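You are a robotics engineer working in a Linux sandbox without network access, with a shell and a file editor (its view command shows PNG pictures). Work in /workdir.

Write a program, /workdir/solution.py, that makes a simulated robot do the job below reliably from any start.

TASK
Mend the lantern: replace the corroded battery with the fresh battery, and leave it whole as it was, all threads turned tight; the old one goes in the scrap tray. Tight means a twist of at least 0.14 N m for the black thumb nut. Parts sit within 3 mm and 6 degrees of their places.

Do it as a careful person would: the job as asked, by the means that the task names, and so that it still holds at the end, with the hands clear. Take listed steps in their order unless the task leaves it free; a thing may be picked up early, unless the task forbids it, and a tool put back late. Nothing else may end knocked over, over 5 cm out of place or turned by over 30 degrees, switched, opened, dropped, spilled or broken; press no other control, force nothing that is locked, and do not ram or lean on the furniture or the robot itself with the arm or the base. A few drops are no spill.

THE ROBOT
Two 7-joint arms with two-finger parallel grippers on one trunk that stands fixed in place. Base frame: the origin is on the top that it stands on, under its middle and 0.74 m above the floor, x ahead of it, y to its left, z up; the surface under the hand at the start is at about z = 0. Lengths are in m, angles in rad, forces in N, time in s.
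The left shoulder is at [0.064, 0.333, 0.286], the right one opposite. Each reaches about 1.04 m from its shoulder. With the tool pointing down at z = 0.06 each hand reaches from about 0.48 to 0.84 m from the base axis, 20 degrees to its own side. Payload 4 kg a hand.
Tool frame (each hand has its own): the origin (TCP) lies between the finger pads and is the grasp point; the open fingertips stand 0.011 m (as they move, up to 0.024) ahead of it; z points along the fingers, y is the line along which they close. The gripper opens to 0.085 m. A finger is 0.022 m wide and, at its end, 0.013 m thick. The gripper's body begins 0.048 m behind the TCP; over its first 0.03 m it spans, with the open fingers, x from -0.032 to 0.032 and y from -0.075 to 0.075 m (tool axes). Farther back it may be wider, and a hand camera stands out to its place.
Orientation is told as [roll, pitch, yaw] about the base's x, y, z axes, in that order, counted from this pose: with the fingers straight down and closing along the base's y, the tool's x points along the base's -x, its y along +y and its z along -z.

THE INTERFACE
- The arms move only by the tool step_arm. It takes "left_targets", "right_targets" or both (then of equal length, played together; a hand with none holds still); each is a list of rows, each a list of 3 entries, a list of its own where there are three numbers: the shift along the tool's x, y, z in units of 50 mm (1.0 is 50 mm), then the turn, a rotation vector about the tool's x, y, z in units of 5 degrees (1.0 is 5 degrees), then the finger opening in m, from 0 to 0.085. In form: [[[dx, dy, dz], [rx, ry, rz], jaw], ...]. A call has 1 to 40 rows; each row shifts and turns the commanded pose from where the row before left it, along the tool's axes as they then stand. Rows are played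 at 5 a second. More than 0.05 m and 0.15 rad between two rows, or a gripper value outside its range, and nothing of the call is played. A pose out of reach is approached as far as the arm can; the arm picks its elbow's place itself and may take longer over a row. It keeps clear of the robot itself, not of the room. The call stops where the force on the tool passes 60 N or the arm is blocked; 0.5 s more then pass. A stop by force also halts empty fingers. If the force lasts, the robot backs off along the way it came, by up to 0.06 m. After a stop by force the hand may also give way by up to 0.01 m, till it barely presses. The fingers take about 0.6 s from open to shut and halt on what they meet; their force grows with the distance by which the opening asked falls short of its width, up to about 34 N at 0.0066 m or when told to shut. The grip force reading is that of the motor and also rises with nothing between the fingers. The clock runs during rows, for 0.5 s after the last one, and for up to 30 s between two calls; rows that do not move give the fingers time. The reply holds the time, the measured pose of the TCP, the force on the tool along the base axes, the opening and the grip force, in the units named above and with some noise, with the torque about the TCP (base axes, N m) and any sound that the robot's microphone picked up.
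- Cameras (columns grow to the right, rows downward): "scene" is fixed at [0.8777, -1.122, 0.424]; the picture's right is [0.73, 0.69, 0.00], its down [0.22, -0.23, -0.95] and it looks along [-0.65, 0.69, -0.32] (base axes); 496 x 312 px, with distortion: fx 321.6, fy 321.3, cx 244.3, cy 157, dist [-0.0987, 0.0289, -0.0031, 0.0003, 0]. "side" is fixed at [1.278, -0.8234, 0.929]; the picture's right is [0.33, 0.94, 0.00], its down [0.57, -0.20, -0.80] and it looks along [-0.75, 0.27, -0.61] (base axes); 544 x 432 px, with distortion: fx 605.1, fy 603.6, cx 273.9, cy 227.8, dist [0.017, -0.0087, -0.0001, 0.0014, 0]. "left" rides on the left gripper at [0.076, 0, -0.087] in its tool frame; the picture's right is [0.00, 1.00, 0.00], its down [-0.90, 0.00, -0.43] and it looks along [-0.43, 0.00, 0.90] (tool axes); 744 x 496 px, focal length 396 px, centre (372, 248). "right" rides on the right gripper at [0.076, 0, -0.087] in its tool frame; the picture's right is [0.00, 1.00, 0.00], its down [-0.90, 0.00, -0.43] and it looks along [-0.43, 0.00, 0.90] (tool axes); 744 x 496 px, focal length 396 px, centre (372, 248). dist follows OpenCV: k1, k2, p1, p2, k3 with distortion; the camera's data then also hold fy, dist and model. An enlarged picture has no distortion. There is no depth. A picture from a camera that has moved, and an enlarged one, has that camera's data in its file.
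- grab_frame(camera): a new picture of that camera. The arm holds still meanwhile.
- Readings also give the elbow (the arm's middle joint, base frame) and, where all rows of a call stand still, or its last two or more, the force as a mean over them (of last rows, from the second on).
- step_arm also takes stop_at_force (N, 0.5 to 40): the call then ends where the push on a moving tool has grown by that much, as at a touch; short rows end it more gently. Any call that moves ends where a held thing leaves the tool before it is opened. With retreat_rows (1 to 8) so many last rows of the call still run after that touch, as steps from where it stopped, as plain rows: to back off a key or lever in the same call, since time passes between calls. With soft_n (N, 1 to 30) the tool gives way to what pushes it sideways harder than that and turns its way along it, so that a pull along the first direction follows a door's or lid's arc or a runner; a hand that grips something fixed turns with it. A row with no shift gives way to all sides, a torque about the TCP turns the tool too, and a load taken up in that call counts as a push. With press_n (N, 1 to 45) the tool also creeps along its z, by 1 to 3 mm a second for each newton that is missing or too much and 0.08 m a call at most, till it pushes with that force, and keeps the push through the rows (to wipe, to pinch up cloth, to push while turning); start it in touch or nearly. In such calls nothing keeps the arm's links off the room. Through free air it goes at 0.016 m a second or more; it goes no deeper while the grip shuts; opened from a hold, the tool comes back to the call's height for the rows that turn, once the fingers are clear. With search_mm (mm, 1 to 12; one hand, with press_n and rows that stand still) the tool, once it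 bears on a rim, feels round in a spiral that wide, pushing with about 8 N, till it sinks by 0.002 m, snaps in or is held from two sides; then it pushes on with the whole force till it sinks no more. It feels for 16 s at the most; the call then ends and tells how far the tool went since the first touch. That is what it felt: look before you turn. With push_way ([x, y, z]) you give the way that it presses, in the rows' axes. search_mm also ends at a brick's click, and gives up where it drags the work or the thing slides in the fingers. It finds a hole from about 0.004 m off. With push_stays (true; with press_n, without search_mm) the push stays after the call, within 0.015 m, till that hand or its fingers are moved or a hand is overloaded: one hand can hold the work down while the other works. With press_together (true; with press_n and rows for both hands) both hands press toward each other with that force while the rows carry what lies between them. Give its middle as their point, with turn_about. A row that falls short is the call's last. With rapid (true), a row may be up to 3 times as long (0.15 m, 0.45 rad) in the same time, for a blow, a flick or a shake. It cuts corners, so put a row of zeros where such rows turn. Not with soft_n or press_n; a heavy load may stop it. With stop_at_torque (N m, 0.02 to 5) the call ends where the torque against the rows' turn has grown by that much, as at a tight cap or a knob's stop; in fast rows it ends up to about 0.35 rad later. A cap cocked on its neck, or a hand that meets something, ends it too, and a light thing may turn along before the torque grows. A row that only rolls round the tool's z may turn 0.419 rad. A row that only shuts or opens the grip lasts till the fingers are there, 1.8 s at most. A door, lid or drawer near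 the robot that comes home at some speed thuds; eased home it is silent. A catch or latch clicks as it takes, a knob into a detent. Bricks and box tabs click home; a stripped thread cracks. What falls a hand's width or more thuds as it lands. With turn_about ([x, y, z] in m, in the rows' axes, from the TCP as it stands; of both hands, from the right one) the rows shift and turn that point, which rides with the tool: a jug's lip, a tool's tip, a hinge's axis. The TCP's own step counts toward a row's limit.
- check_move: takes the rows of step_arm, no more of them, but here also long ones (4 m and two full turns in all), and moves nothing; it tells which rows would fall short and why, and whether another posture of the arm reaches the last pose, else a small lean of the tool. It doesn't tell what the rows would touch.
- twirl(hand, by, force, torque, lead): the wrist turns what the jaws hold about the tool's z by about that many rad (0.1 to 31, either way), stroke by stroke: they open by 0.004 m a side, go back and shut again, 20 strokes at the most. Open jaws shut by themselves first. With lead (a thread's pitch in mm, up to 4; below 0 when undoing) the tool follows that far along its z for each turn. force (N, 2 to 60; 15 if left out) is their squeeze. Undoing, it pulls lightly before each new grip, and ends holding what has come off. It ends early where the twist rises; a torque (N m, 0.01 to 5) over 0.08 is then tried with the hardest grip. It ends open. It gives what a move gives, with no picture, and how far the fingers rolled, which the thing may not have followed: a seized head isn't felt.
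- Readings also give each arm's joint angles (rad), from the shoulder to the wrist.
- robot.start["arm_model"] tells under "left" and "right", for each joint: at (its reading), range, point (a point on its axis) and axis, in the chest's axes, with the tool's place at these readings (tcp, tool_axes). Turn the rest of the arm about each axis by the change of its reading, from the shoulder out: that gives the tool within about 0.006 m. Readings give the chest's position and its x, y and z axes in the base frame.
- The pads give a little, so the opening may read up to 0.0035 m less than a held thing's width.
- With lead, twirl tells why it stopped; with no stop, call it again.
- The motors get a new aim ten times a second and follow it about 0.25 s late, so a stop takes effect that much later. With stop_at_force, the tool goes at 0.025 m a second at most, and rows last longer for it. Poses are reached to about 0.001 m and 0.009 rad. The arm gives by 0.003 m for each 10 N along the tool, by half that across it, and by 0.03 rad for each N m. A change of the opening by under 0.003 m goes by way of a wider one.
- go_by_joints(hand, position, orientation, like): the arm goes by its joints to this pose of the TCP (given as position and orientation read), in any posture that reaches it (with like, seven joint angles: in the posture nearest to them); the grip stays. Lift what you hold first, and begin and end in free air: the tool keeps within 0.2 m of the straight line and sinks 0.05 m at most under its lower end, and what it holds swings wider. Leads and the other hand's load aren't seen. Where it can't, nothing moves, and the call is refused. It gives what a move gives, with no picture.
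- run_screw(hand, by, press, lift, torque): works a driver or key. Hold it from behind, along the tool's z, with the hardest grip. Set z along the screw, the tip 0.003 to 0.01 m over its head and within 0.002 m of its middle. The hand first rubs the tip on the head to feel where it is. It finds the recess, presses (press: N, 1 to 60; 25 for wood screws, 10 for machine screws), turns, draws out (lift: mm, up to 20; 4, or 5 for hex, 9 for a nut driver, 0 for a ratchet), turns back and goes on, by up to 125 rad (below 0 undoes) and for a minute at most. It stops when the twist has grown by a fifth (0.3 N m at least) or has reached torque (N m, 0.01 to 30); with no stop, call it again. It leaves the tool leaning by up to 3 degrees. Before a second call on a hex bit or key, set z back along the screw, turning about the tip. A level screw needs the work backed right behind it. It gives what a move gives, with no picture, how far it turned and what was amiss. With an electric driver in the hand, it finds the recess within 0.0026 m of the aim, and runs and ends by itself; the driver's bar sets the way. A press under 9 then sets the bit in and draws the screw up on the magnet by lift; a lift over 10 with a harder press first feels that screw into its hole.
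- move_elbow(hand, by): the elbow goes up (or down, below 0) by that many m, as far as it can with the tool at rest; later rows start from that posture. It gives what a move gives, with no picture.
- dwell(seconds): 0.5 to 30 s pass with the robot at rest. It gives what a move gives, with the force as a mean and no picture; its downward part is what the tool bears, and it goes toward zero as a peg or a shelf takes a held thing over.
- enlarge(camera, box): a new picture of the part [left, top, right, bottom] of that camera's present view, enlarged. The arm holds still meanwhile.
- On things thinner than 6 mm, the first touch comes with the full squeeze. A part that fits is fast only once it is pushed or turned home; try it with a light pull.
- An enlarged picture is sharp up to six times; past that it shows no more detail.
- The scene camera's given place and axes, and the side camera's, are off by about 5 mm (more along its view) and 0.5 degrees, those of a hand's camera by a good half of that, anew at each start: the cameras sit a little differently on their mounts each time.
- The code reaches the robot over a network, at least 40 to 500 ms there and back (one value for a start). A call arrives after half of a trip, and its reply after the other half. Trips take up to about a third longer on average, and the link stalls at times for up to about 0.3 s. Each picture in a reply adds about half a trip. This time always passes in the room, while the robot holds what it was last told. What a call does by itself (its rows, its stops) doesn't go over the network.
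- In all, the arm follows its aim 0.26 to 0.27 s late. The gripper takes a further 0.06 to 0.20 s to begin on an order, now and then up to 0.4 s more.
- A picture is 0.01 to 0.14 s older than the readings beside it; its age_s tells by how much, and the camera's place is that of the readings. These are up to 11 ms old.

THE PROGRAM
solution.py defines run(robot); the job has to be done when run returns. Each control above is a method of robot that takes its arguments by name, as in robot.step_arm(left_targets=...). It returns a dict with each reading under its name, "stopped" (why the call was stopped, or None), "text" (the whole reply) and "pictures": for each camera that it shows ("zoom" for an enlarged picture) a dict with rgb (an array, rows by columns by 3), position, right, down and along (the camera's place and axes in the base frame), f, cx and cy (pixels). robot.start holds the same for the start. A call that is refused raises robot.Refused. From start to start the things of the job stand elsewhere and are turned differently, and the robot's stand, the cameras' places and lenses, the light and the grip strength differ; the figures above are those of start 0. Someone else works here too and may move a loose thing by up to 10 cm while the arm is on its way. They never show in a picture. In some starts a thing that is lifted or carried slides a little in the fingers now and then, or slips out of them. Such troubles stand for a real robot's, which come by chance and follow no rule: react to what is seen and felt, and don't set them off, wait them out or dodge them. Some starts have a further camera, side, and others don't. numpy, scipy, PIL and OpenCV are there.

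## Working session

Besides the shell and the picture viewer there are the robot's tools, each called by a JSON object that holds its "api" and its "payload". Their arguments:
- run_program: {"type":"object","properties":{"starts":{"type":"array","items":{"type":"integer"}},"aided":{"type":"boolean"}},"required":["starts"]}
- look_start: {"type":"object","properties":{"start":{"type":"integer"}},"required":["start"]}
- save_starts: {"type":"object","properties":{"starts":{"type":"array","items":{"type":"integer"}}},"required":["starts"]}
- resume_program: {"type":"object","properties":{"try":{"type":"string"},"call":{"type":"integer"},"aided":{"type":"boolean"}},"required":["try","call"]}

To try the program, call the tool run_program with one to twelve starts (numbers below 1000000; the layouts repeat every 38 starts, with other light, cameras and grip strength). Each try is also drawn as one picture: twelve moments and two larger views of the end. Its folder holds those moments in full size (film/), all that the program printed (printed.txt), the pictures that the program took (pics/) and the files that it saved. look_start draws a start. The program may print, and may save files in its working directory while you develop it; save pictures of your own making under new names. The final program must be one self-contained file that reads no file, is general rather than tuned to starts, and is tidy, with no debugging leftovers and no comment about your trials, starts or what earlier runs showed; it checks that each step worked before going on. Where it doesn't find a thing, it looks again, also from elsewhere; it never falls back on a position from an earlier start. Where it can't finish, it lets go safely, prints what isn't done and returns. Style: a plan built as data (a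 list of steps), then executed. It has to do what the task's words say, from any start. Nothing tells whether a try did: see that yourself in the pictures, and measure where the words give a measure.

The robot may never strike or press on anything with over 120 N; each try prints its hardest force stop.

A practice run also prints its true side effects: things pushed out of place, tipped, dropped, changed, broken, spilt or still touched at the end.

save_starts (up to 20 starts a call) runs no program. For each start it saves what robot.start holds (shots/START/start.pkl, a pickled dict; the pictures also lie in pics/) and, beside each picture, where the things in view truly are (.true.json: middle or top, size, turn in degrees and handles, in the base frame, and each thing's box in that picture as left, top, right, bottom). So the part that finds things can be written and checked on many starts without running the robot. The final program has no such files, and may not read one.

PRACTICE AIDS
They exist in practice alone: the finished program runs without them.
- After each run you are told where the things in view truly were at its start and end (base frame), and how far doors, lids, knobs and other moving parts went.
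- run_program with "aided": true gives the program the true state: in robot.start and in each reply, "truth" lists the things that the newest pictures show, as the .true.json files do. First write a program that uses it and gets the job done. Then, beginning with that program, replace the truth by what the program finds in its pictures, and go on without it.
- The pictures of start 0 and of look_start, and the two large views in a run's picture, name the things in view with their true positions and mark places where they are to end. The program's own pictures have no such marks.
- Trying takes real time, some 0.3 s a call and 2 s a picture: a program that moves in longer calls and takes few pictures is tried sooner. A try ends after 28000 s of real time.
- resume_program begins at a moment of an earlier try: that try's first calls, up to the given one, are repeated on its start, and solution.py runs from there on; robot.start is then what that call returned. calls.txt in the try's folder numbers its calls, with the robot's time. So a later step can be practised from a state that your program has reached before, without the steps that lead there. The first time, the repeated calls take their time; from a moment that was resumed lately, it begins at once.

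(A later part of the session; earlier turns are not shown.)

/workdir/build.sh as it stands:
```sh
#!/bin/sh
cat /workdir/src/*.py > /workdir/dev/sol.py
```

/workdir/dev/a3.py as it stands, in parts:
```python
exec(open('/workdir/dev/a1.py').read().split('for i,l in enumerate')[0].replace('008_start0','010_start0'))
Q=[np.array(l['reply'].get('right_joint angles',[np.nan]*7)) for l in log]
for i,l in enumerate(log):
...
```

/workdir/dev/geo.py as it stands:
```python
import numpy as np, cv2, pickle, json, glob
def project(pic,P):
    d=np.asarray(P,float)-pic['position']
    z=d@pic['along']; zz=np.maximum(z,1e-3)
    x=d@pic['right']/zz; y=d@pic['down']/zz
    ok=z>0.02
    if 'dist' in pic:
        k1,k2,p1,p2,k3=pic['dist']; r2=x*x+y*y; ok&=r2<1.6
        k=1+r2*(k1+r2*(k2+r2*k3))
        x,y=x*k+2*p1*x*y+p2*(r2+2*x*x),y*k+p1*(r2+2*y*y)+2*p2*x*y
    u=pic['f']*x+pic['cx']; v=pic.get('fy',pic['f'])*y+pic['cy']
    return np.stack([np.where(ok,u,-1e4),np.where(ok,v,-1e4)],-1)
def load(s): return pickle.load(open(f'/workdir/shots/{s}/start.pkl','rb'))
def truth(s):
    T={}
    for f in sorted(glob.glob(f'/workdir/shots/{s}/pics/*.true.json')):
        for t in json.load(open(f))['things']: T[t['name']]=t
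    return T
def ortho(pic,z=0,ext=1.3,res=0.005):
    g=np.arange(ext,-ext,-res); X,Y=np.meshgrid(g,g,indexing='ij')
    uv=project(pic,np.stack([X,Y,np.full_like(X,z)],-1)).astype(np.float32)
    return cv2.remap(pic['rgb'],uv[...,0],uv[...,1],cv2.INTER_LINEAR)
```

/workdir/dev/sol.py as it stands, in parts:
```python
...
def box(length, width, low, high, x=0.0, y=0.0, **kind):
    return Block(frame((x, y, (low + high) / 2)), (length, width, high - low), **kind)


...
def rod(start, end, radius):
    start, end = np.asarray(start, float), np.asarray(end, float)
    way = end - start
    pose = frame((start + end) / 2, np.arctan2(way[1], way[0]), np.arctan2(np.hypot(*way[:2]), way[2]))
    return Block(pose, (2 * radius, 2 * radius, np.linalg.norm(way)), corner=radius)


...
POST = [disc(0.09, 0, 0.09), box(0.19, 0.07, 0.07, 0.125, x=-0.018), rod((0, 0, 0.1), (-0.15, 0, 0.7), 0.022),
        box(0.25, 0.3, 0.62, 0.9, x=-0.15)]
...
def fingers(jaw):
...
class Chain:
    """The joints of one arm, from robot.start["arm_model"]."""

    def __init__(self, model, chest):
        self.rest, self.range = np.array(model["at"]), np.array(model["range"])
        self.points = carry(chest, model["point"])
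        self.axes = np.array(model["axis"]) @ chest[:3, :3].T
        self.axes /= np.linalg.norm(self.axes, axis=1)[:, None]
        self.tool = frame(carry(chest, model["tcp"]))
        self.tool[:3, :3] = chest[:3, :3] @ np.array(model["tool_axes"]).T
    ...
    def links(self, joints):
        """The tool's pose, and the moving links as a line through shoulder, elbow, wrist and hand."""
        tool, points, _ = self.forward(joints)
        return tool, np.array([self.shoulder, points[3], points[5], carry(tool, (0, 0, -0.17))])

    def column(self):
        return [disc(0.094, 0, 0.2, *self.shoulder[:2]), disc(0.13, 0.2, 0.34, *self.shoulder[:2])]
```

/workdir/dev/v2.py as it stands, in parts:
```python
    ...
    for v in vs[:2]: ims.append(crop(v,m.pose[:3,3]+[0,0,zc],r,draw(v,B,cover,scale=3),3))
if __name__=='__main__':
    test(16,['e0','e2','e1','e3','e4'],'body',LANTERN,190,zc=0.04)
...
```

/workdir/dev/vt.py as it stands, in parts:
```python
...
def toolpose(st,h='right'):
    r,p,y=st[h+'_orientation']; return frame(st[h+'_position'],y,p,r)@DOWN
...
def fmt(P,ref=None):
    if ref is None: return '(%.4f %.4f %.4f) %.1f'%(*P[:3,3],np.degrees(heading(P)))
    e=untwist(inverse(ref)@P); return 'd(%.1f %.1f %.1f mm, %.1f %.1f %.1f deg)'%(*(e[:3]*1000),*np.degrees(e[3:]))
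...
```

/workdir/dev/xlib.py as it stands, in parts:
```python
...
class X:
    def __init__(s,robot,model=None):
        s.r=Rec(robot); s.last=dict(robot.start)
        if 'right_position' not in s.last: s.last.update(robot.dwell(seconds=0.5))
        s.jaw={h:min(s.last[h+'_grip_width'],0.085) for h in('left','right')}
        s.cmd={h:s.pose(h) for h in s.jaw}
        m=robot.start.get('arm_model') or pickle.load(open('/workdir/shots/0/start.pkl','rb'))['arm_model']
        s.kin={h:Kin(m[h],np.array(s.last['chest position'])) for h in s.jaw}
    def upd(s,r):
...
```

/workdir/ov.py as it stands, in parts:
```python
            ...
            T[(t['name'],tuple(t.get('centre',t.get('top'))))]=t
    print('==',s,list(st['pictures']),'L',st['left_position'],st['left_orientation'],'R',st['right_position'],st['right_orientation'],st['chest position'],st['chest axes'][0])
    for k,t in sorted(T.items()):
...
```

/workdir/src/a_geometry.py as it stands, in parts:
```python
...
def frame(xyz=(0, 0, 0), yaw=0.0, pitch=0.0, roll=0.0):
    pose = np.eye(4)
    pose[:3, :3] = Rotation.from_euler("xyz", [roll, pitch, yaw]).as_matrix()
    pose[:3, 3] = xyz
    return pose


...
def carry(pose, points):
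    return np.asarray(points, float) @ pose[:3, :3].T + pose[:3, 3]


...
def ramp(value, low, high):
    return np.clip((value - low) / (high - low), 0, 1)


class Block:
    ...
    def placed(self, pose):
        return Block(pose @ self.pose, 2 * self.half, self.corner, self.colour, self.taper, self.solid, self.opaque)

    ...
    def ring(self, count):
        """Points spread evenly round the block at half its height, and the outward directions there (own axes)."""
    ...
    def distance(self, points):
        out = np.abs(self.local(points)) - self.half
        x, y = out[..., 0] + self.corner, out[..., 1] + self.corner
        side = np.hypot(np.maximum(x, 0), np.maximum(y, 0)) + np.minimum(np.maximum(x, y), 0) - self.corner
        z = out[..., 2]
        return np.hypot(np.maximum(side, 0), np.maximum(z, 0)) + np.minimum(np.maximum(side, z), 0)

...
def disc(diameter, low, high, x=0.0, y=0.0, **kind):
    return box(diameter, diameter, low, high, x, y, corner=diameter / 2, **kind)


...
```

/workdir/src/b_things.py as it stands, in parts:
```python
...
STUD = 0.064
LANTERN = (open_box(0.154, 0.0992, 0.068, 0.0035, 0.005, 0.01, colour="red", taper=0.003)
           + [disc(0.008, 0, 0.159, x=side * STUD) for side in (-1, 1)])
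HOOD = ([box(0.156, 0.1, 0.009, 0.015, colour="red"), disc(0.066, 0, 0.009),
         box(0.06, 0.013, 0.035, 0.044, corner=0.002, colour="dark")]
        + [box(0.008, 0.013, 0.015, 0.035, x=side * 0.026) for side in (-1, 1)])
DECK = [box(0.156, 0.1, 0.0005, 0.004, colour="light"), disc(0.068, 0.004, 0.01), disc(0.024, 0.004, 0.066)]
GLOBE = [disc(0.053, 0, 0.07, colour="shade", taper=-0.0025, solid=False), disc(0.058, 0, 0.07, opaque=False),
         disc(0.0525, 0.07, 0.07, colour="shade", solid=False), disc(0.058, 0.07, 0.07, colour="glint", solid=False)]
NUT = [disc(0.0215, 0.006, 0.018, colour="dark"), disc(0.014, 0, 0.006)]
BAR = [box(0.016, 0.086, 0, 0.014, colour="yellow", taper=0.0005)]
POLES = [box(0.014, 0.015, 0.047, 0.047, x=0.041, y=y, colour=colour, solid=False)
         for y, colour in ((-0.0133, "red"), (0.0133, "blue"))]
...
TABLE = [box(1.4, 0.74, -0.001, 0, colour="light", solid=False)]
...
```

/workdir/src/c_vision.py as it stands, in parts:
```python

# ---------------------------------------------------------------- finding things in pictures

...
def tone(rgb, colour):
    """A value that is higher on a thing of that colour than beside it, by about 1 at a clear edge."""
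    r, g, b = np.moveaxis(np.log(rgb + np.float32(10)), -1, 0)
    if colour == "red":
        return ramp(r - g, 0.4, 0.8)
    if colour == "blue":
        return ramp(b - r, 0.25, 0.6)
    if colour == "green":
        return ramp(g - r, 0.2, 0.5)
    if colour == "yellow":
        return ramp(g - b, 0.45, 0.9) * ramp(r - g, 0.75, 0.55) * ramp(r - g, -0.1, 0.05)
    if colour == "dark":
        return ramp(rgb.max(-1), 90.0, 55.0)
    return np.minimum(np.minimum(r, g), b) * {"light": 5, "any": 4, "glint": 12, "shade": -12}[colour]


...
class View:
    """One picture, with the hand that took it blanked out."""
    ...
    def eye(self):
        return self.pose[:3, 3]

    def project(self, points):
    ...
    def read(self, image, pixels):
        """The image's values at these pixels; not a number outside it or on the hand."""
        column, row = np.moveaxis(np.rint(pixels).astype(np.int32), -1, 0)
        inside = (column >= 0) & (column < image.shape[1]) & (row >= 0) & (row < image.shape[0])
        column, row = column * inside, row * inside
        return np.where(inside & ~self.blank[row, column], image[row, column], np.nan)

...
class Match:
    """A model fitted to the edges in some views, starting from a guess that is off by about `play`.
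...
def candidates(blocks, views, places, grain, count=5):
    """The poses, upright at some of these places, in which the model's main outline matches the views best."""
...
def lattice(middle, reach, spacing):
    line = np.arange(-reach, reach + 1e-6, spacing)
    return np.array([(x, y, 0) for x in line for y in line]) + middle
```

View /workdir/pics/t.png

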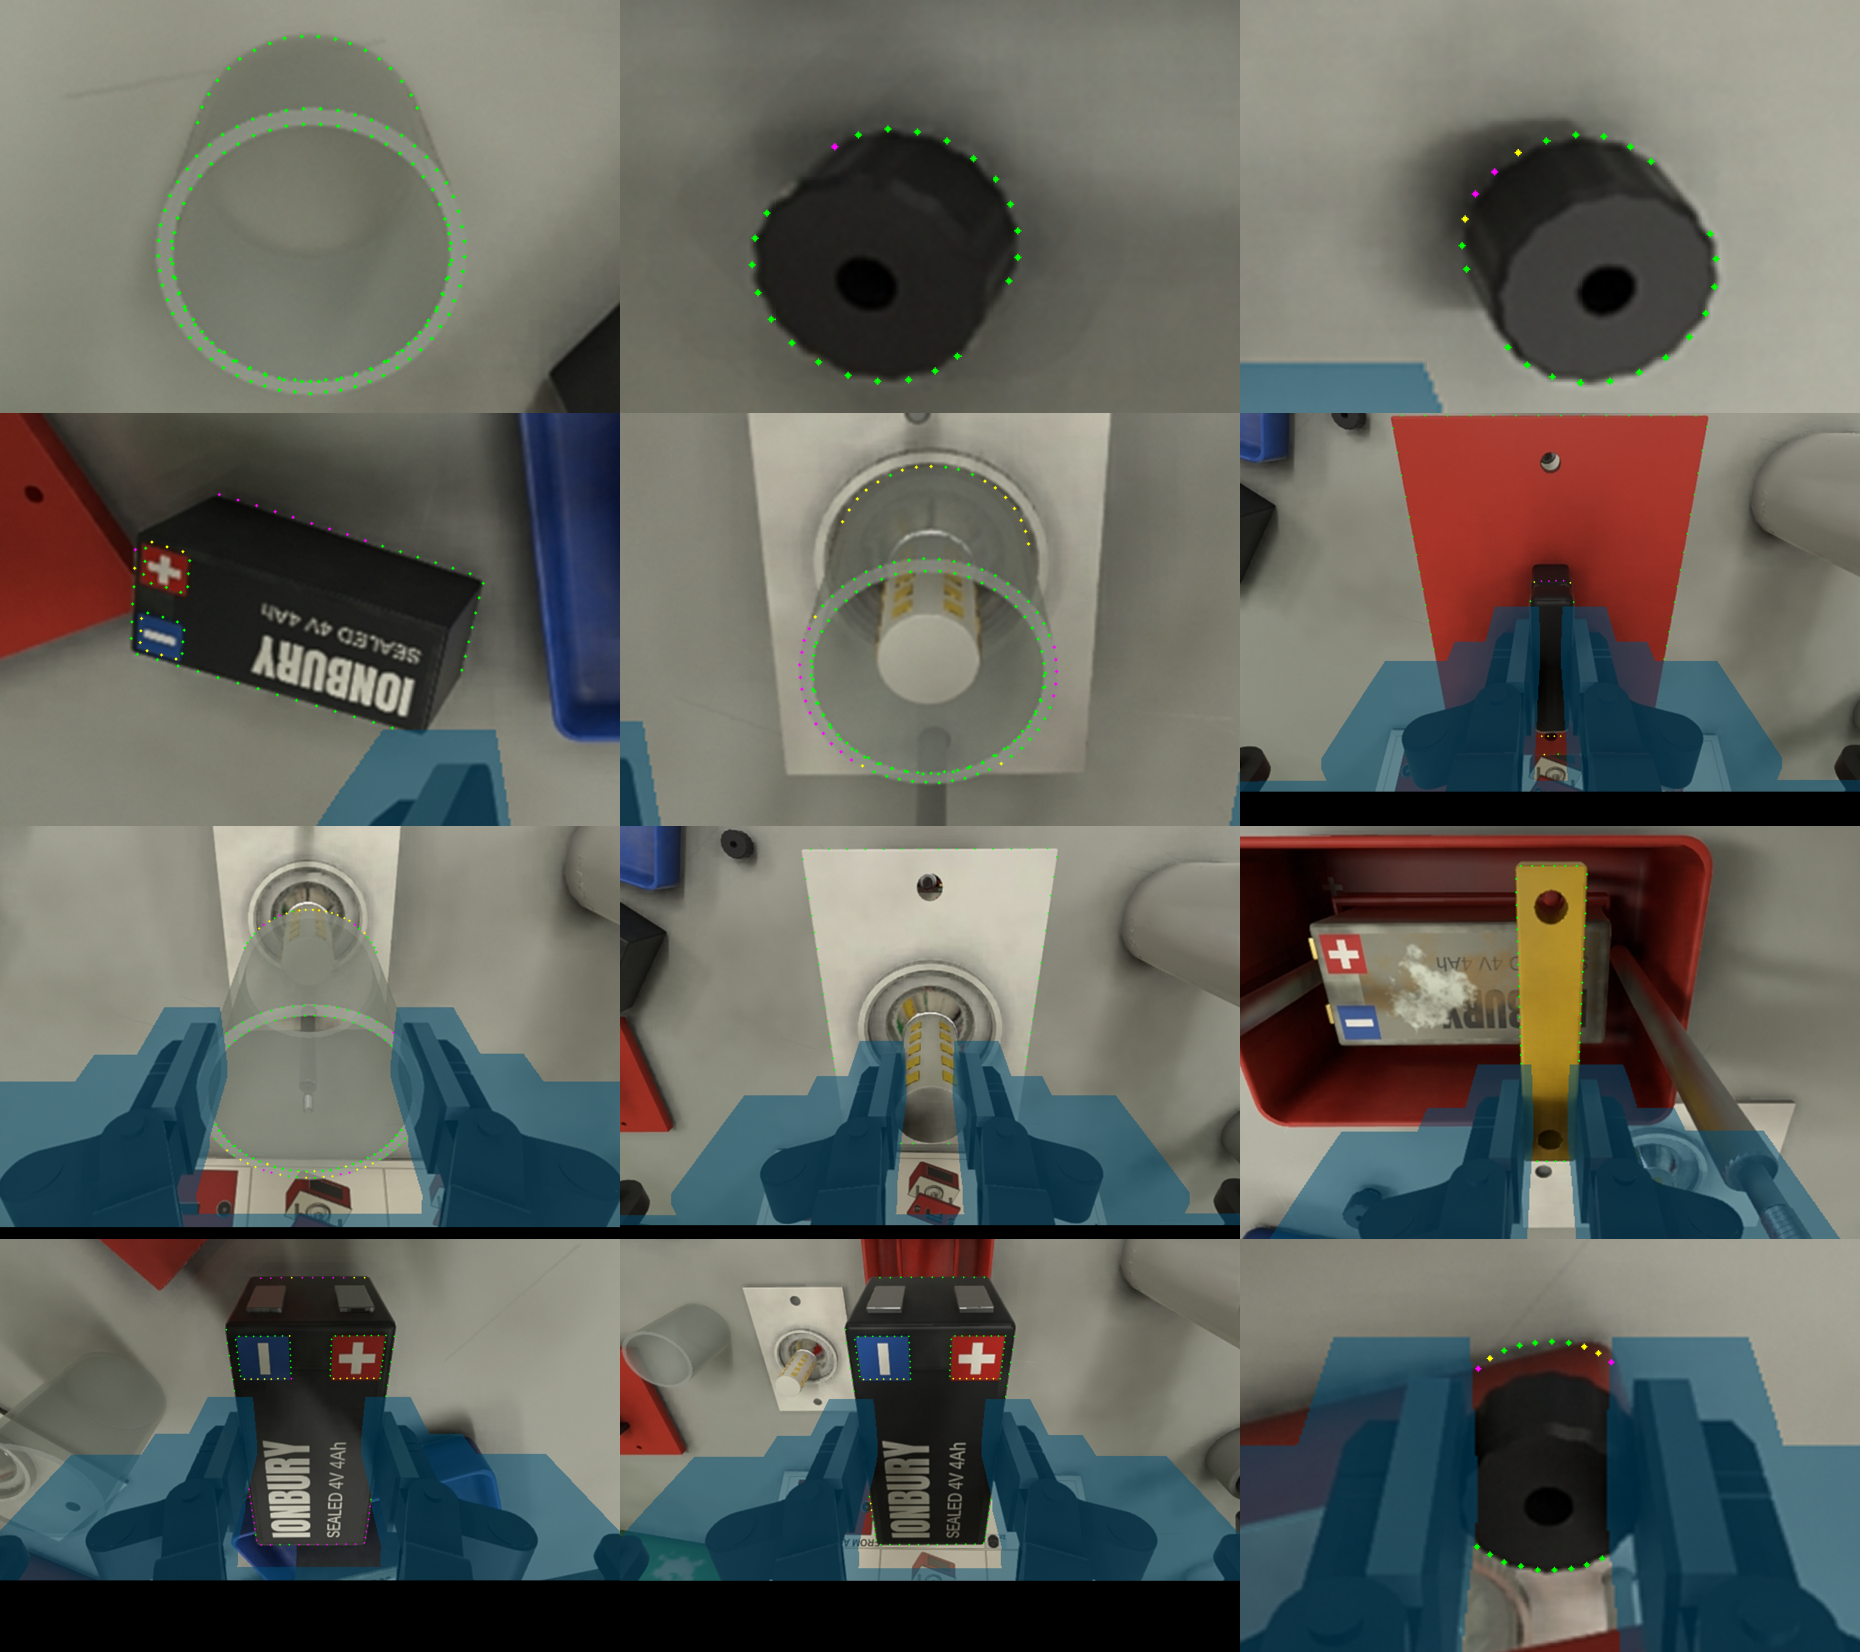

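```bash
cd /workdir; python3 - <<'E'
s=open('src/c_vision.py').read()
s=s.replace('''        return ramp(rgb.max(-1), 90.0, 55.0)
''','''        return 2 * np.maximum(4.9 - np.maximum(np.maximum(r, g), b), 0) * ramp(np.abs(r - b), 0.7, 0.25)
''')
open('src/c_vision.py','w').write(s)
s=open('src/b_things.py').read()
s=s.replace('disc(0.014, 0, 0.006)]','disc(0.014, 0, 0.006),\n       disc(0.0052, 0.018, 0.018, colour="shade", solid=False)]')
s=s.replace('box(0.06, 0.013, 0.035','box(0.057, 0.013, 0.035').replace('side * 0.026','side * 0.0245').replace('taper=0.003)','taper=0.004)').replace('0.154, 0.0992','0.1542, 0.0994')
s=s.replace('box(0.014, 0.015, 0.047, 0.047, x=0.041','box(0.0145, 0.0145, 0.047, 0.047, x=0.0407')
s=s.replace('disc(0.053, 0, 0.07, colour="shade", taper=-0.0025','disc(0.0525, 0, 0.07, colour="shade", taper=-0.003').replace('disc(0.058, 0.07, 0.07, colour="glint"','disc(0.0585, 0.07, 0.07, colour="glint"')
open('src/b_things.py','w').write(s)
E
./build.sh; python3 dev/v3.py | grep -A3 -E "^(nut|fresh)" | cut -c1-200
cat > dev/v4.py <<'E'
from vt import *
import geo,time
def start_views(s,side=True):
    st=geo.load(s); chest=frame(st['chest position']); chest[:3,:3]=np.array(st['chest axes']).T
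    arms=list(POST)
    for h in('left','right'):
        c=Chain(st['arm_model'][h],chest); T,L=c.links(np.array(st[h+'_joint angles']))
        arms+=c.column()+[rod(a,b,0.05) for a,b in zip(L,L[1:])]
    vs=[]
    for n,p in st['pictures'].items():
        if n=='side' and not side: continue
        f=[b.placed(toolpose(st,n)) for b in fingers(0.085)] if n in('left','right') else []
        vs.append(View(p,np.eye(4),f,arms))
    return vs
def ortho(vs,ext=1.25,res=0.01):
    g=np.arange(ext,-ext,-res); X,Y=np.meshgrid(g,g,indexing='ij'); P=np.stack([X,Y,0*X],-1)
    A=np.stack([np.stack([v.read(v.rgb[...,c],v.project(P)) for c in range(3)],-1) for v in vs])
    import warnings; warnings.simplefilter('ignore')
    return np.nan_to_num(np.nanmean(A,0)).astype(np.uint8).copy()
def poly(im,b,col,ext=1.25,res=0.01):
    p=carry(b.pose,b.ring(60)[0]); cv2.polylines(im,[np.rint((ext-p[:,1::-1])/res).astype(np.int32)],True,col,1)
if __name__=='__main__':
    ims=[]; side=int(sys.argv[1])
    for s in range(38):
        vs=start_views(s,side); t=time.time()
        C=candidates(TABLE,vs,lattice(np.zeros(3),0.6,0.03),0.035,count=12)
        C=[c for c in C if max(TABLE[0].placed(c).distance(np.array([[0.06,0.33,0],[0.06,-0.33,0]])))<1e-3]
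        Ms=[Match(TABLE,c,vs,[],reaches=(16,10,6)) for c in C[:4]]
        m=max(Ms,key=lambda m:m.hits); print(s,len(C),[k.hits for k in Ms],fmt(m.pose),round(m.share,2),np.round(m.doubt[:2],4),round(time.time()-t,1))
        im=ortho(vs); poly(im,TABLE[0].placed(C[0]),(255,255,0)); poly(im,TABLE[0].placed(m.pose),(255,0,255)); cv2.putText(im,str(s),(3,15),0,0.5,(255,255,0),1); ims.append(im)
    ims+=[ims[0]*0]*2
    cv2.imwrite('/workdir/pics/t.png',np.vstack([np.hstack(ims[i:i+8]) for i in range(0,40,8)])[...,::-1])
E
python3 dev/v4.py 0
```

```text
nut ['bar3'] d(0.7 0.0 -0.0 mm, 0.0 0.0 -0.7 deg) 1.0 35 [0.13 0.16]
   block 0 dark +xB -0.02(2) -xT -0.10(3) +yB 0.02(3) -yT -0.48(3) diagT -0.42(6) diagB 0.00(6)
   block 2 shade +xT 0.09(2) -xB 0.24(2) +yT -0.09(2) -yB 0.35(2) diagT -0.01(2) diagB 0.32(2)
nut ['bar3'] d(1.4 -0.7 -0.0 mm, 0.0 0.0 -0.4 deg) 1.0 35 [0.15 0.16]
   block 0 dark +xT -0.33(2) -xB 0.04(3) +yB 0.05(3) -yT -0.45(3) diagT -0.14(8) diagB 0.03(4)
   block 2 shade diagT -0.08(2) diagB 0.13(2)
fresh ['bat5', 'fr0'] d(-0.9 0.2 0.0 mm, 0.0 -0.0 0.1 deg) 0.84 119 [0.16 0.12]
   block 0 dark +xT -0.25(6) +xB 0.29(7) -xT -0.03(7) -xB 0.20(7) +yT 0.01(32) -yT 0.14(17) -yB -1.05(14)
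   block 1 red +xT 0.22(4) +xB 0.29(2) -xT -0.18(2) -xB -0.28(4) +yT 0.75(2) +yB 0.58(4) -yT -0.57(4) -yB -0.48(2)
   block 2 blue +xT 0.71(4) +xB 0.53(2) -xT -0.30(2) -xB -0.60(4) +yT 1.22(2) +yB 1.11(4) -yT -0.27(4) -yB -0.21(2)
--
fresh fh1 d(-1.7 0.2 0.2 mm, 0.4 -0.6 0.0 deg) tilt 0 0.84 91 [0.14 0.3  0.22 6.24 2.61 1.91]
   block 0 dark +xB 0.06(11) -xT 0.98(4) +yT -0.04(12) -yT -0.04(6)
   block 1 red +xT 0.04(4) +xB -0.02(3) -xT 0.01(4) -xB 0.04(4) +yT 0.00(2) +yB -0.01(5) -yT 0.02(3) -yB 0.00(4)
   block 2 blue +xT -0.04(4) +xB -0.02(3) -xT -0.02(4) -xB 0.00(4) +yT -0.06(2) +yB -0.05(5) -yT -0.03(3) -yB -0.03(4)
fresh fr2 d(-1.5 -0.0 -0.2 mm, 0.0 -0.3 0.3 deg) tilt 0 0.98 106 [0.14 0.26 0.14 5.35 1.69 1.87]
   block 0 dark +xB 0.13(11) -xT 0.19(11) +yT -0.26(13) -yT -0.12(13) diagT 0.06(2)
   block 1 red +xT 0.04(3) +xB 0.00(4) -xT 0.01(4) -xB 0.03(4) +yT -0.00(4) +yB 0.01(3) -yT 0.03(4) -yB -0.00(3)
   block 2 blue +xT -0.01(3) +xB -0.00(4) -xT 0.05(4) -xB 0.04(4) +yT -0.02(4) +yB -0.00(3) -yT 0.03(4) -yB -0.02(3)
nut aheld d(1.8 -1.8 -1.0 mm, 1.0 1.0 0.1 deg) tilt 1 0.9 28 [ 0.53  0.66  0.73 21.62 31.81 78.49]
   block 0 dark -xB -0.11(2) +yB 0.05(4) -yT -0.14(4) diagT -0.02(5) diagB -0.03(4)
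   block 2 shade +xT 0.36(2) -xB 0.16(2) diagT 0.35(2) diagB 0.22(2)
0 7 [38, 33, 23, 38] (0.3782 -0.2538 0.0000) 134.2 0.5 [0.0012 0.0005] 2.6
1 6 [55, 36, 36, 19] (0.3615 -0.2709 0.0000) 134.8 0.63 [0.0009 0.0009] 2.8
2 6 [23, 26, 10, 14] (0.3599 -0.2343 0.0000) 133.9 0.52 [0.0049 0.0005] 2.2
3 7 [44, 46, 47, 17] (0.3779 0.2543 0.0000) 45.2 0.67 [0.0014 0.0004] 2.7
4 2 [11, 6] (0.3819 -0.2507 0.0000) 134.3 0.37 [0.0015 0.0006] 2.7
5 7 [45, 33, 30, 36] (0.3784 -0.2545 0.0000) 134.9 0.56 [0.0008 0.0004] 2.7
6 3 [38, 30, 13] (0.2982 -0.1884 -0.0000) 135.4 0.58 [0.0006 0.0007] 2.2
7 6 [41, 39, 36, 35] (0.3854 -0.2625 0.0000) 134.6 0.53 [0.0016 0.0004] 2.6
8 6 [44, 32, 33, 25] (0.3019 -0.1826 0.0000) 134.6 0.61 [0.0009 0.0004] 2.3
9 8 [44, 42, 42, 38] (0.3125 -0.1905 0.0000) 135.0 0.55 [0.001  0.0004] 2.3
10 6 [44, 35, 34, 31] (0.3731 -0.2508 -0.0000) 134.7 0.56 [0.0008 0.0004] 2.7
11 5 [47, 47, 47, 45] (-0.0302 0.2043 -0.0000) 89.9 0.68 [0.0057 0.0003] 3.8
12 5 [47, 35, 24, 18] (0.2365 -0.1186 0.0000) 135.6 0.66 [0.0007 0.0006] 2.4
13 4 [41, 37, 32, 15] (0.3050 -0.1805 -0.0000) 134.4 0.56 [0.0055 0.0004] 2.4
14 3 [40, 42, 39] (-0.0276 -0.2276 -0.0000) 89.5 0.89 [0.0044 0.0008] 2.6
15 6 [37, 39, 43, 36] (0.1695 -0.0331 -0.0000) 134.7 0.43 [0.0013 0.0005] 2.4
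16 7 [30, 33, 37, 23] (0.3092 -0.1873 0.0000) 134.7 0.49 [0.0009 0.0008] 2.3
17 7 [28, 26, 26, 27] (0.4113 -0.2899 -0.0000) 135.4 0.36 [0.004  0.0004] 2.4
18 7 [39, 33, 32, 24] (0.3609 -0.2576 0.0000) 135.4 0.55 [0.0009 0.0007] 2.4
19 7 [50, 53, 51, 31] (-0.0289 0.2105 -0.0000) 89.9 0.82 [0.0074 0.0003] 3.9
20 7 [40, 44, 42, 37] (0.2864 -0.1035 0.0000) 90.1 0.46 [0.0089 0.0003] 2.4
21 7 [15, 18, 31, 47] (0.1908 -0.1653 -0.0000) 135.2 0.45 [0.0007 0.0013] 2.1
22 9 [53, 26, 29, 26] (0.3143 -0.1847 0.0000) 135.0 0.55 [0.0007 0.0004] 2.1
23 5 [31, 25, 31, 11] (-0.0321 -0.1696 0.0000) 89.6 0.67 [0.0053 0.0004] 2.5
24 6 [41, 31, 39, 39] (-0.0303 0.0024 -0.0000) 90.5 0.54 [0.0016 0.0004] 3.1
25 4 [42, 24, 28, 20] (0.1746 -0.0432 -0.0000) 134.8 0.53 [0.0005 0.0005] 2.4
26 5 [26, 23, 24, 18] (-0.0244 0.2221 0.0000) 88.4 0.41 [0.0049 0.0005] 2.8
27 8 [47, 56, 35, 28] (0.3184 -0.1850 -0.0000) 135.0 0.58 [0.0007 0.0004] 3.0
28 6 [46, 37, 34, 36] (0.3072 -0.1833 -0.0000) 134.2 0.46 [0.0009 0.0005] 3.0
29 7 [26, 19, 27, 35] (-0.1506 0.2537 -0.0000) 135.7 0.42 [0.0007 0.0013] 3.3
30 5 [37, 35, 30, 28] (0.2323 -0.1159 0.0000) 134.7 0.56 [0.0009 0.0008] 3.7
31 5 [52, 40, 32, 48] (0.2288 -0.1180 0.0000) 135.1 0.65 [0.0007 0.0006] 3.8
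32 6 [60, 61, 62, 43] (-0.0321 -0.2042 0.0000) 90.0 0.91 [0.0058 0.0002] 3.5
33 7 [38, 38, 38, 33] (-0.0203 -0.1930 0.0000) 90.1 0.6 [0.0061 0.0003] 3.7
34 5 [58, 32, 27, 27] (-0.1281 0.2926 0.0000) 90.2 0.92 [0.0013 0.0013] 3.3
35 4 [24, 18, 13, 16] (0.2995 -0.1813 -0.0000) 135.0 0.38 [0.0009 0.0005] 3.4
36 7 [61, 26, 25, 44] (0.2836 -0.2062 0.0000) 134.9 0.68 [0.0006 0.001 ] 2.7
37 6 [15, 34, 21, 20] (0.1543 -0.0465 -0.0000) 135.3 0.34 [0.0013 0.0012] 3.4
```

View /workdir/pics/t.png

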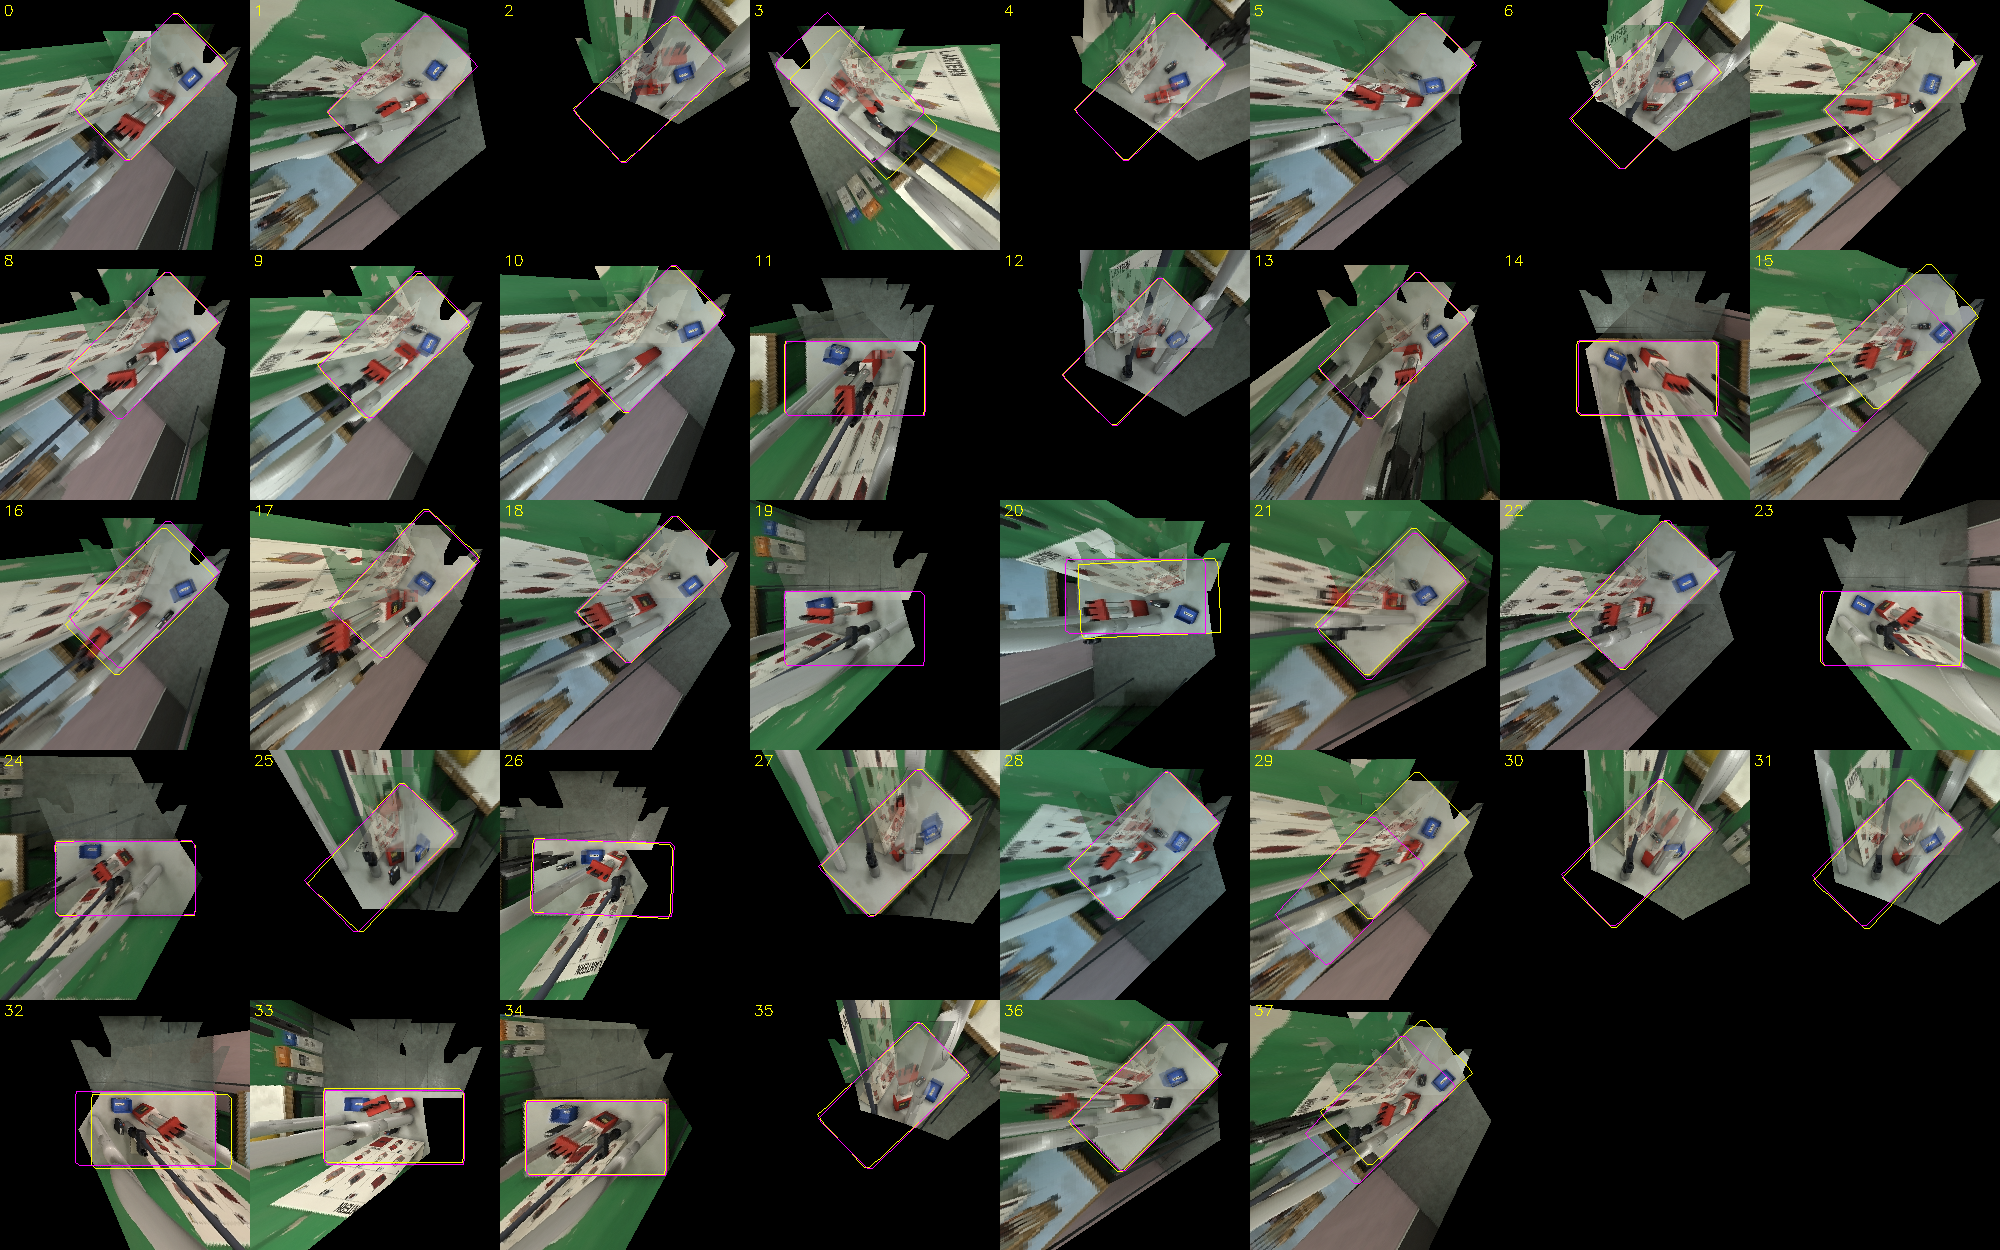

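```bash
cd /workdir; cat dev/x4.py | head -70; echo ------; cat dev/x11.py; echo -----; sed -n 1,40p runs/008_start0/printed.txt | cut -c1-230
```

```text
def unscrew(x,h,N,tag,y0):
    x.jgo(h,[N[0],N[1],0.24],y0)
    x.move(h,z=0.177,jaw=0.036,hold=1); x.fine(h,[N[0],N[1],0.177],down(y0))
    A=4.4;G=0.018
    for i in range(16):
        r=x.play(h,still(G)+roll(A/2,0,G)+up(0.0008*A/6.283,G)+roll(A/2,0,G),'stroke %d'%i)
        if i>=6:
            r=x.play(h,up(0.002,G)+still(G,3),'pull')
            if r[h+'_contact_force'][2]>-2:
                r=x.play(h,up(0.002,G)+still(G,3),'pull more')
                if r[h+'_contact_force'][2]>-2: break
                x.play(h,up(-0.002,G))
            x.play(h,up(-0.002,G))
            x.snap('side',tag+'s%d'%i,[250,175,350,250]); x.truth('nut')
        x.play(h,still(0.032)+roll(-A,0,0.032))
    x.move(h,dz=0.02,hold=1); x.snap(h,tag+'off'); x.truth('nut','body')
    x.move(h,z=0.24)
def run(robot):
    x=X(robot); h='right'; T0=time.time()
    L=np.array([0.278,-0.412,0.152]); a=np.radians(-118); ex=np.array([np.cos(a),np.sin(a),0]); ey=np.array([-np.sin(a),np.cos(a),0])
    for k,s in enumerate((1,-1)):
        N=L+s*0.064*ex; az=np.arctan2(N[1]+0.33,N[0]-0.06)
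        unscrew(x,h,N,'n%d'%k,az+np.pi-2.2)
        P=[(0.29,-0.64),(0.24,-0.58)][k]
        x.jgo(h,[*P,0.24],2.5)
        x.put(h,P,0.02,0.04)
        x.snap(h,'n%dpark'%k); x.truth('nut')
        x.move(h,z=0.24)
    x.jgo(h,x.vpos(L,0.2,a+np.pi),a+np.pi); x.snap(h,'nonuts'); x.truth('body')
    x.snap(h,'nonutz',[310,40,434,123])
    x.snap('side','nonut_s',[250,175,350,250])
    print('end',time.time()-T0)
------
def st(x,h,r,tag):
    x.snap(h,tag); b=x.thing('body')[0]; open('res.txt','a').write('%s yaw %.3f z %.4f F %s Tz %.2f | body %s %s nuts %s | %s\n'%(tag,r[h+'_orientation'][2],r[h+'_position'][2],r[h+'_contact_force'],r[h+'_wrist_torque'][2],b['centre'][:2],b['yaw'],[(t['yaw']-b['yaw']) for t in x.thing('nut')],str(r['stopped'])[:150]))
def run(robot):
    x=X(robot); h='right'; x.jaw[h]=0.032
    x.move(h,z=0.181)
    r=x.upd(x.r.twirl(hand=h,by=6,force=15,torque=0.22,lead=0.8)); x.sync(h); x.show(h,r); st(x,h,r,'twirl')
    x.jaw[h]=0.032; x.move(h,z=0.181); x.grip(h,0)
    for t in (0.1,0.15,0.2,0.25,0.3):
        r=x.play(h,roll(0.02,0,0)*6,'loose',stop_at_torque=t); st(x,h,r,'loose%.2f'%t)
        x.grip(h,0.032); x.grip(h,0)
    r=x.play(h,roll(0.5,0,0)); st(x,h,r,'back')
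    for t in (0.06,0.1,0.15,0.2,0.25,0.3):
        x.grip(h,0.032); x.grip(h,0)
        r=x.play(h,roll(-0.03,0,0)*(30 if t<0.11 else 10),'t',stop_at_torque=t); st(x,h,r,'tight%.2f'%t)
    for t in (0.2,0.25,0.3,0.35):
        x.grip(h,0.032); x.move(h,z=0.182); x.grip(h,0); x.play(h,still(0,3),press_n=12)
        r=x.play(h,roll(-0.03,0,0)*8,'t',stop_at_torque=t,press_n=12); st(x,h,r,'press%.2f'%t)
    x.grip(h,0.032); x.move(h,z=0.25)
-----
t3 p 0.2478 -0.4678 0.2400 o 0.000 0.004 0.307 F 0.3 -0.3 -0.7 T 0.02 0.03 0.01 w 0.0853 0.1 q -0.6 -0.1 0.0 2.2 0.0 1.1 -2.2 e [-0.2  0.7  0. ] jgo [-0.64 -0.09  0.    2.18  0.    1.05 -2.19]
t5 p 0.2482 -0.4686 0.1789 o 0.002 0.004 0.307 F 0.2 -0.2 0.5 T -0.01 -0.03 0.00 w 0.0363 0.0 q -0.6 0.0 0.0 2.3 0.0 0.8 -2.2 e [ 0.2 -0.1  1.9] 
t6 p 0.2481 -0.4686 0.1769 o -0.002 -0.009 0.307 F 0.0 0.9 0.6 T -0.02 -0.01 0.01 w 0.0363 0.0 q -0.6 0.0 0.0 2.3 -0.0 0.8 -2.2 e [ 0.4 -0.2  1.8] fine from [-0.2  0.1 -1.9]
t7 p 0.2475 -0.4680 0.1757 o 0.002 0.003 0.307 F -0.3 0.3 -0.4 T -0.01 -0.02 0.00 w 0.0363 0.1 q -0.6 0.0 0.0 2.3 0.0 0.8 -2.2 e [-0.1  0.3  0.5] fine from [-0.1  0.1  0.1]
t8 p 0.2482 -0.4689 0.1769 o 0.002 0.003 0.307 F -0.4 0.4 -0.1 T -0.02 -0.01 0.01 w 0.0363 0.1 q -0.6 0.0 0.0 2.3 0.0 0.8 -2.2 e [ 0.2 -0.1  0.4] fine from [ 0.5 -0.5  1.3]
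t14 p 0.2485 -0.4691 0.1773 o 0.001 0.000 -1.574 F 0.4 -0.2 0.6 T -0.01 -0.02 0.00 w 0.0212 12.8 q -0.6 0.0 0.0 2.3 -0.0 0.8 2.2 e [ 0.5 -0.3  0.2] stroke 0
t20 p 0.2475 -0.4686 0.1774 o -0.002 0.004 0.302 F -0.7 0.8 -0.4 T 0.01 -0.01 -0.01 w 0.0317 0.0 q -0.5 0.0 0.1 2.3 0.0 0.8 -2.2 e [-0.5  0.2  0.3] 
t26 p 0.2479 -0.4683 0.1779 o 0.002 -0.004 -1.574 F -1.6 0.4 -0.7 T -0.01 0.04 0.01 w 0.0221 13.3 q -0.5 0.0 0.1 2.3 0.0 0.8 2.2 e [-0.1  0.5  0.3] stroke 1
t32 p 0.2483 -0.4685 0.1773 o -0.002 0.002 0.299 F -0.1 0.4 -0.8 T -0.01 0.00 -0.01 w 0.0323 0.1 q -0.4 0.0 0.2 2.3 -0.0 0.8 -2.2 e [ 0.3  0.3 -0.3] 
t38 p 0.2474 -0.4683 0.1779 o 0.004 -0.002 -1.574 F -0.5 0.0 0.4 T -0.02 -0.01 0.02 w 0.0216 12.3 q -0.5 0.0 0.2 2.3 -0.0 0.8 2.2 e [-0.6  0.5 -0.3] stroke 2
t43 p 0.2483 -0.4689 0.1785 o -0.002 0.002 0.302 F 0.3 0.2 0.2 T 0.00 0.02 0.00 w 0.0316 0.0 q -0.4 0.0 0.2 2.3 -0.0 0.8 -2.2 e [ 0.3 -0.1  0.3] 
t49 p 0.2480 -0.4692 0.1791 o 0.002 0.000 -1.578 F 1.0 -1.8 0.5 T 0.03 0.04 -0.03 w 0.0215 12.6 q -0.4 0.0 0.2 2.3 -0.0 0.8 2.2 e [-0.  -0.4  0.4] stroke 3
t55 p 0.2481 -0.4685 0.1797 o -0.004 0.000 0.305 F 0.5 -0.5 -0.5 T -0.01 0.03 -0.04 w 0.0319 0.0 q -0.4 0.0 0.3 2.3 0.0 0.8 -2.2 e [0.1 0.3 1. ] 
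t61 p 0.2483 -0.4697 0.1801 o 0.002 -0.002 -1.574 F 0.0 -0.1 0.0 T -0.02 0.00 -0.05 w 0.0221 13.1 q -0.4 0.0 0.3 2.3 -0.0 0.8 2.2 e [ 0.3 -0.9  0.8] stroke 4
t67 p 0.2477 -0.4689 0.1802 o -0.003 0.004 0.305 F 0.1 -0.2 0.3 T 0.03 -0.01 0.01 w 0.0323 0.0 q -0.4 0.0 0.3 2.3 0.0 0.8 -2.2 e [-0.3 -0.1  0.9] 
t73 p 0.2472 -0.4686 0.1809 o 0.000 -0.004 -1.576 F -1.8 0.9 0.5 T -0.01 0.00 0.03 w 0.0214 13.0 q -0.4 0.0 0.3 2.3 0.0 0.8 2.2 e [-0.8  0.2  1. ] stroke 5
t78 p 0.2481 -0.4690 0.1794 o -0.003 0.002 0.302 F -0.4 -0.1 -0.4 T 0.01 0.01 -0.02 w 0.0315 0.1 q -0.3 0.0 0.3 2.3 0.0 0.8 -2.2 e [ 0.1 -0.2 -0.5] 
t84 p 0.2474 -0.4686 0.1802 o 0.002 0.000 -1.580 F 0.2 0.0 -2.4 T 0.01 0.02 0.01 w 0.0221 13.3 q -0.4 0.0 0.3 2.3 -0.0 0.8 2.2 e [-0.6  0.2 -0.2] stroke 6
t86 p 0.2469 -0.4684 0.1811 o -0.002 -0.004 -1.581 F -0.2 0.7 -5.4 T -0.05 0.09 0.01 w 0.0221 12.8 q -0.3 0.0 0.3 2.3 0.0 0.8 2.2 e [-1.1  0.4 -1.3] pull
t87 p 0.2475 -0.4693 0.1802 o 0.000 -0.002 -1.581 F -1.7 -1.8 -1.6 T 0.01 0.00 -0.01 w 0.0221 12.8 q -0.4 0.0 0.3 2.3 -0.0 0.8 2.2 e [-0.5 -0.5 -0.2] 
   TRUE black thumb nut [0.306, -0.355, 0.161] [0.022, 0.022, 0.018] -117.0 0 [0.152, 0.17] 
   TRUE black thumb nut [0.247, -0.469, 0.165] [0.022, 0.022, 0.018] -152.0 0 [0.156, 0.174] 
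t93 p 0.2491 -0.4693 0.1814 o -0.006 0.000 0.305 F 0.1 0.2 0.3 T 0.04 0.04 -0.02 w 0.032 0.1 q -0.3 0.0 0.3 2.3 0.0 0.8 -2.2 e [ 1.1 -0.5  1. ] 
t99 p 0.2479 -0.4685 0.1814 o 0.000 -0.003 -1.576 F -0.2 -1.2 0.7 T 0.00 -0.05 0.02 w 0.0217 12.8 q -0.3 0.0 0.3 2.3 0.0 0.8 2.2 e [-0.1  0.3  0.4] stroke 7
t100 p 0.2478 -0.4685 0.1814 o 0.000 -0.004 -1.579 F -0.6 0.1 -3.5 T -0.02 -0.01 0.00 w 0.0217 13.3 q -0.3 0.0 0.3 2.3 0.0 0.8 2.2 e [-0.2  0.3 -1.6] pull
t101 p 0.2478 -0.4685 0.1814 o 0.000 -0.004 -1.579 F -0.5 -0.2 0.0 T -0.01 -0.02 0.00 w 0.0217 13.1 q -0.3 0.0 0.3 2.3 0.0 0.8 2.2 e [-0.2  0.3  0.4] 
   TRUE black thumb nut [0.307, -0.354, 0.161] [0.022, 0.022, 0.018] -117.0 0 [0.152, 0.17] 
   TRUE black thumb nut [0.248, -0.468, 0.166] [0.022, 0.022, 0.018] 100.0 0 [0.157, 0.175] 
t107 p 0.2481 -0.4700 0.1809 o -0.007 0.003 0.306 F 0.0 0.8 -0.5 T -0.04 -0.02 0.00 w 0.0313 0.0 q -0.3 0.0 0.3 2.3 0.0 0.8 -2.2 e [ 0.1 -1.2 -0.1] 
t113 p 0.2483 -0.4675 0.1819 o -0.004 -0.005 -1.580 F -0.1 -0.6 -0.6 T 0.00 -0.02 0.00 w 0.0216 13.0 q -0.3 0.0 0.3 2.3 0.0 0.8 2.2 e [0.3 1.3 0.4] stroke 8
t114 p 0.2483 -0.4674 0.1831 o -0.002 -0.005 -1.580 F 1.1 -0.1 -0.1 T -0.02 0.01 0.02 w 0.0216 13.1 q -0.3 -0.0 0.3 2.3 0.0 0.8 2.2 e [ 0.3  1.4 -0.4] pull
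t116 p 0.2490 -0.4679 0.1854 o -0.002 -0.005 -1.580 F -0.8 0.1 -0.2 T 0.02 0.02 0.00 w 0.0216 13.2 q -0.3 -0.0 0.3 2.3 0.0 0.8 2.2 e [ 1.   0.9 -0.1] pull more
t117 p 0.2489 -0.4681 0.2057 o -0.002 -0.005 -1.580 F 0.0 0.5 -0.5 T 0.04 0.03 0.02 w 0.0216 13.1 q -0.3 -0.0 0.3 2.3 0.0 0.9 2.2 e [0.9 0.7 0.2] 
   TRUE red lantern body [0.277, -0.411, 0.08] [0.156, 0.1, 0.159] -117.0 0 [0.0, 0.159] 
   TRUE black thumb nut [0.306, -0.354, 0.161] [0.022, 0.022, 0.018] -117.0 0 [0.152, 0.17] 
   TRUE black thumb nut [0.249, -0.469, 0.191] [0.022, 0.022, 0.018] -8.0 0 [0.181, 0.2] 
t118 p 0.2494 -0.4677 0.2400 o -0.002 -0.005 -1.578 F -0.1 -0.3 -0.3 T 0.01 -0.01 -0.01 w 0.0216 13.5 q -0.3 -0.1 0.3 2.2 0.0 1.1 2.1 e [1.4 1.1 0. ] 
t125 p 0.2900 -0.6401 0.2399 o 0.002 -0.002 2.498 F -0.3 0.2 -0.2 T 0.02 0.02 0.05 w 0.0216 13.3 q -0.9 0.3 0.0 1.8 -0.0 1.1 0.3 e [ 0.  -0.1 -0.1] jgo [-0.94  0.26  0.    1.79  0.    1.1   0.29]
t126 p 0.2900 -0.6400 0.2401 o 0.002 -0.002 2.498 F 0.3 -1.5 0.1 T 0.01 0.00 -0.01 w 0.0216 13.1 q -0.9 0.3 0.0 1.8 -0.0 1.1 0.3 e [0.  0.  0.1] 
t128 p 0.2916 -0.6414 0.0299 o 0.002 -0.002 2.498 F 0.8 0.7 0.2 T -0.02 -0.01 0.01 w 0.0216 13.3 q -0.9 0.6 0.0 2.1 -0.0 0.5 0.3 e [ 1.6 -1.4  1.9] 
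```

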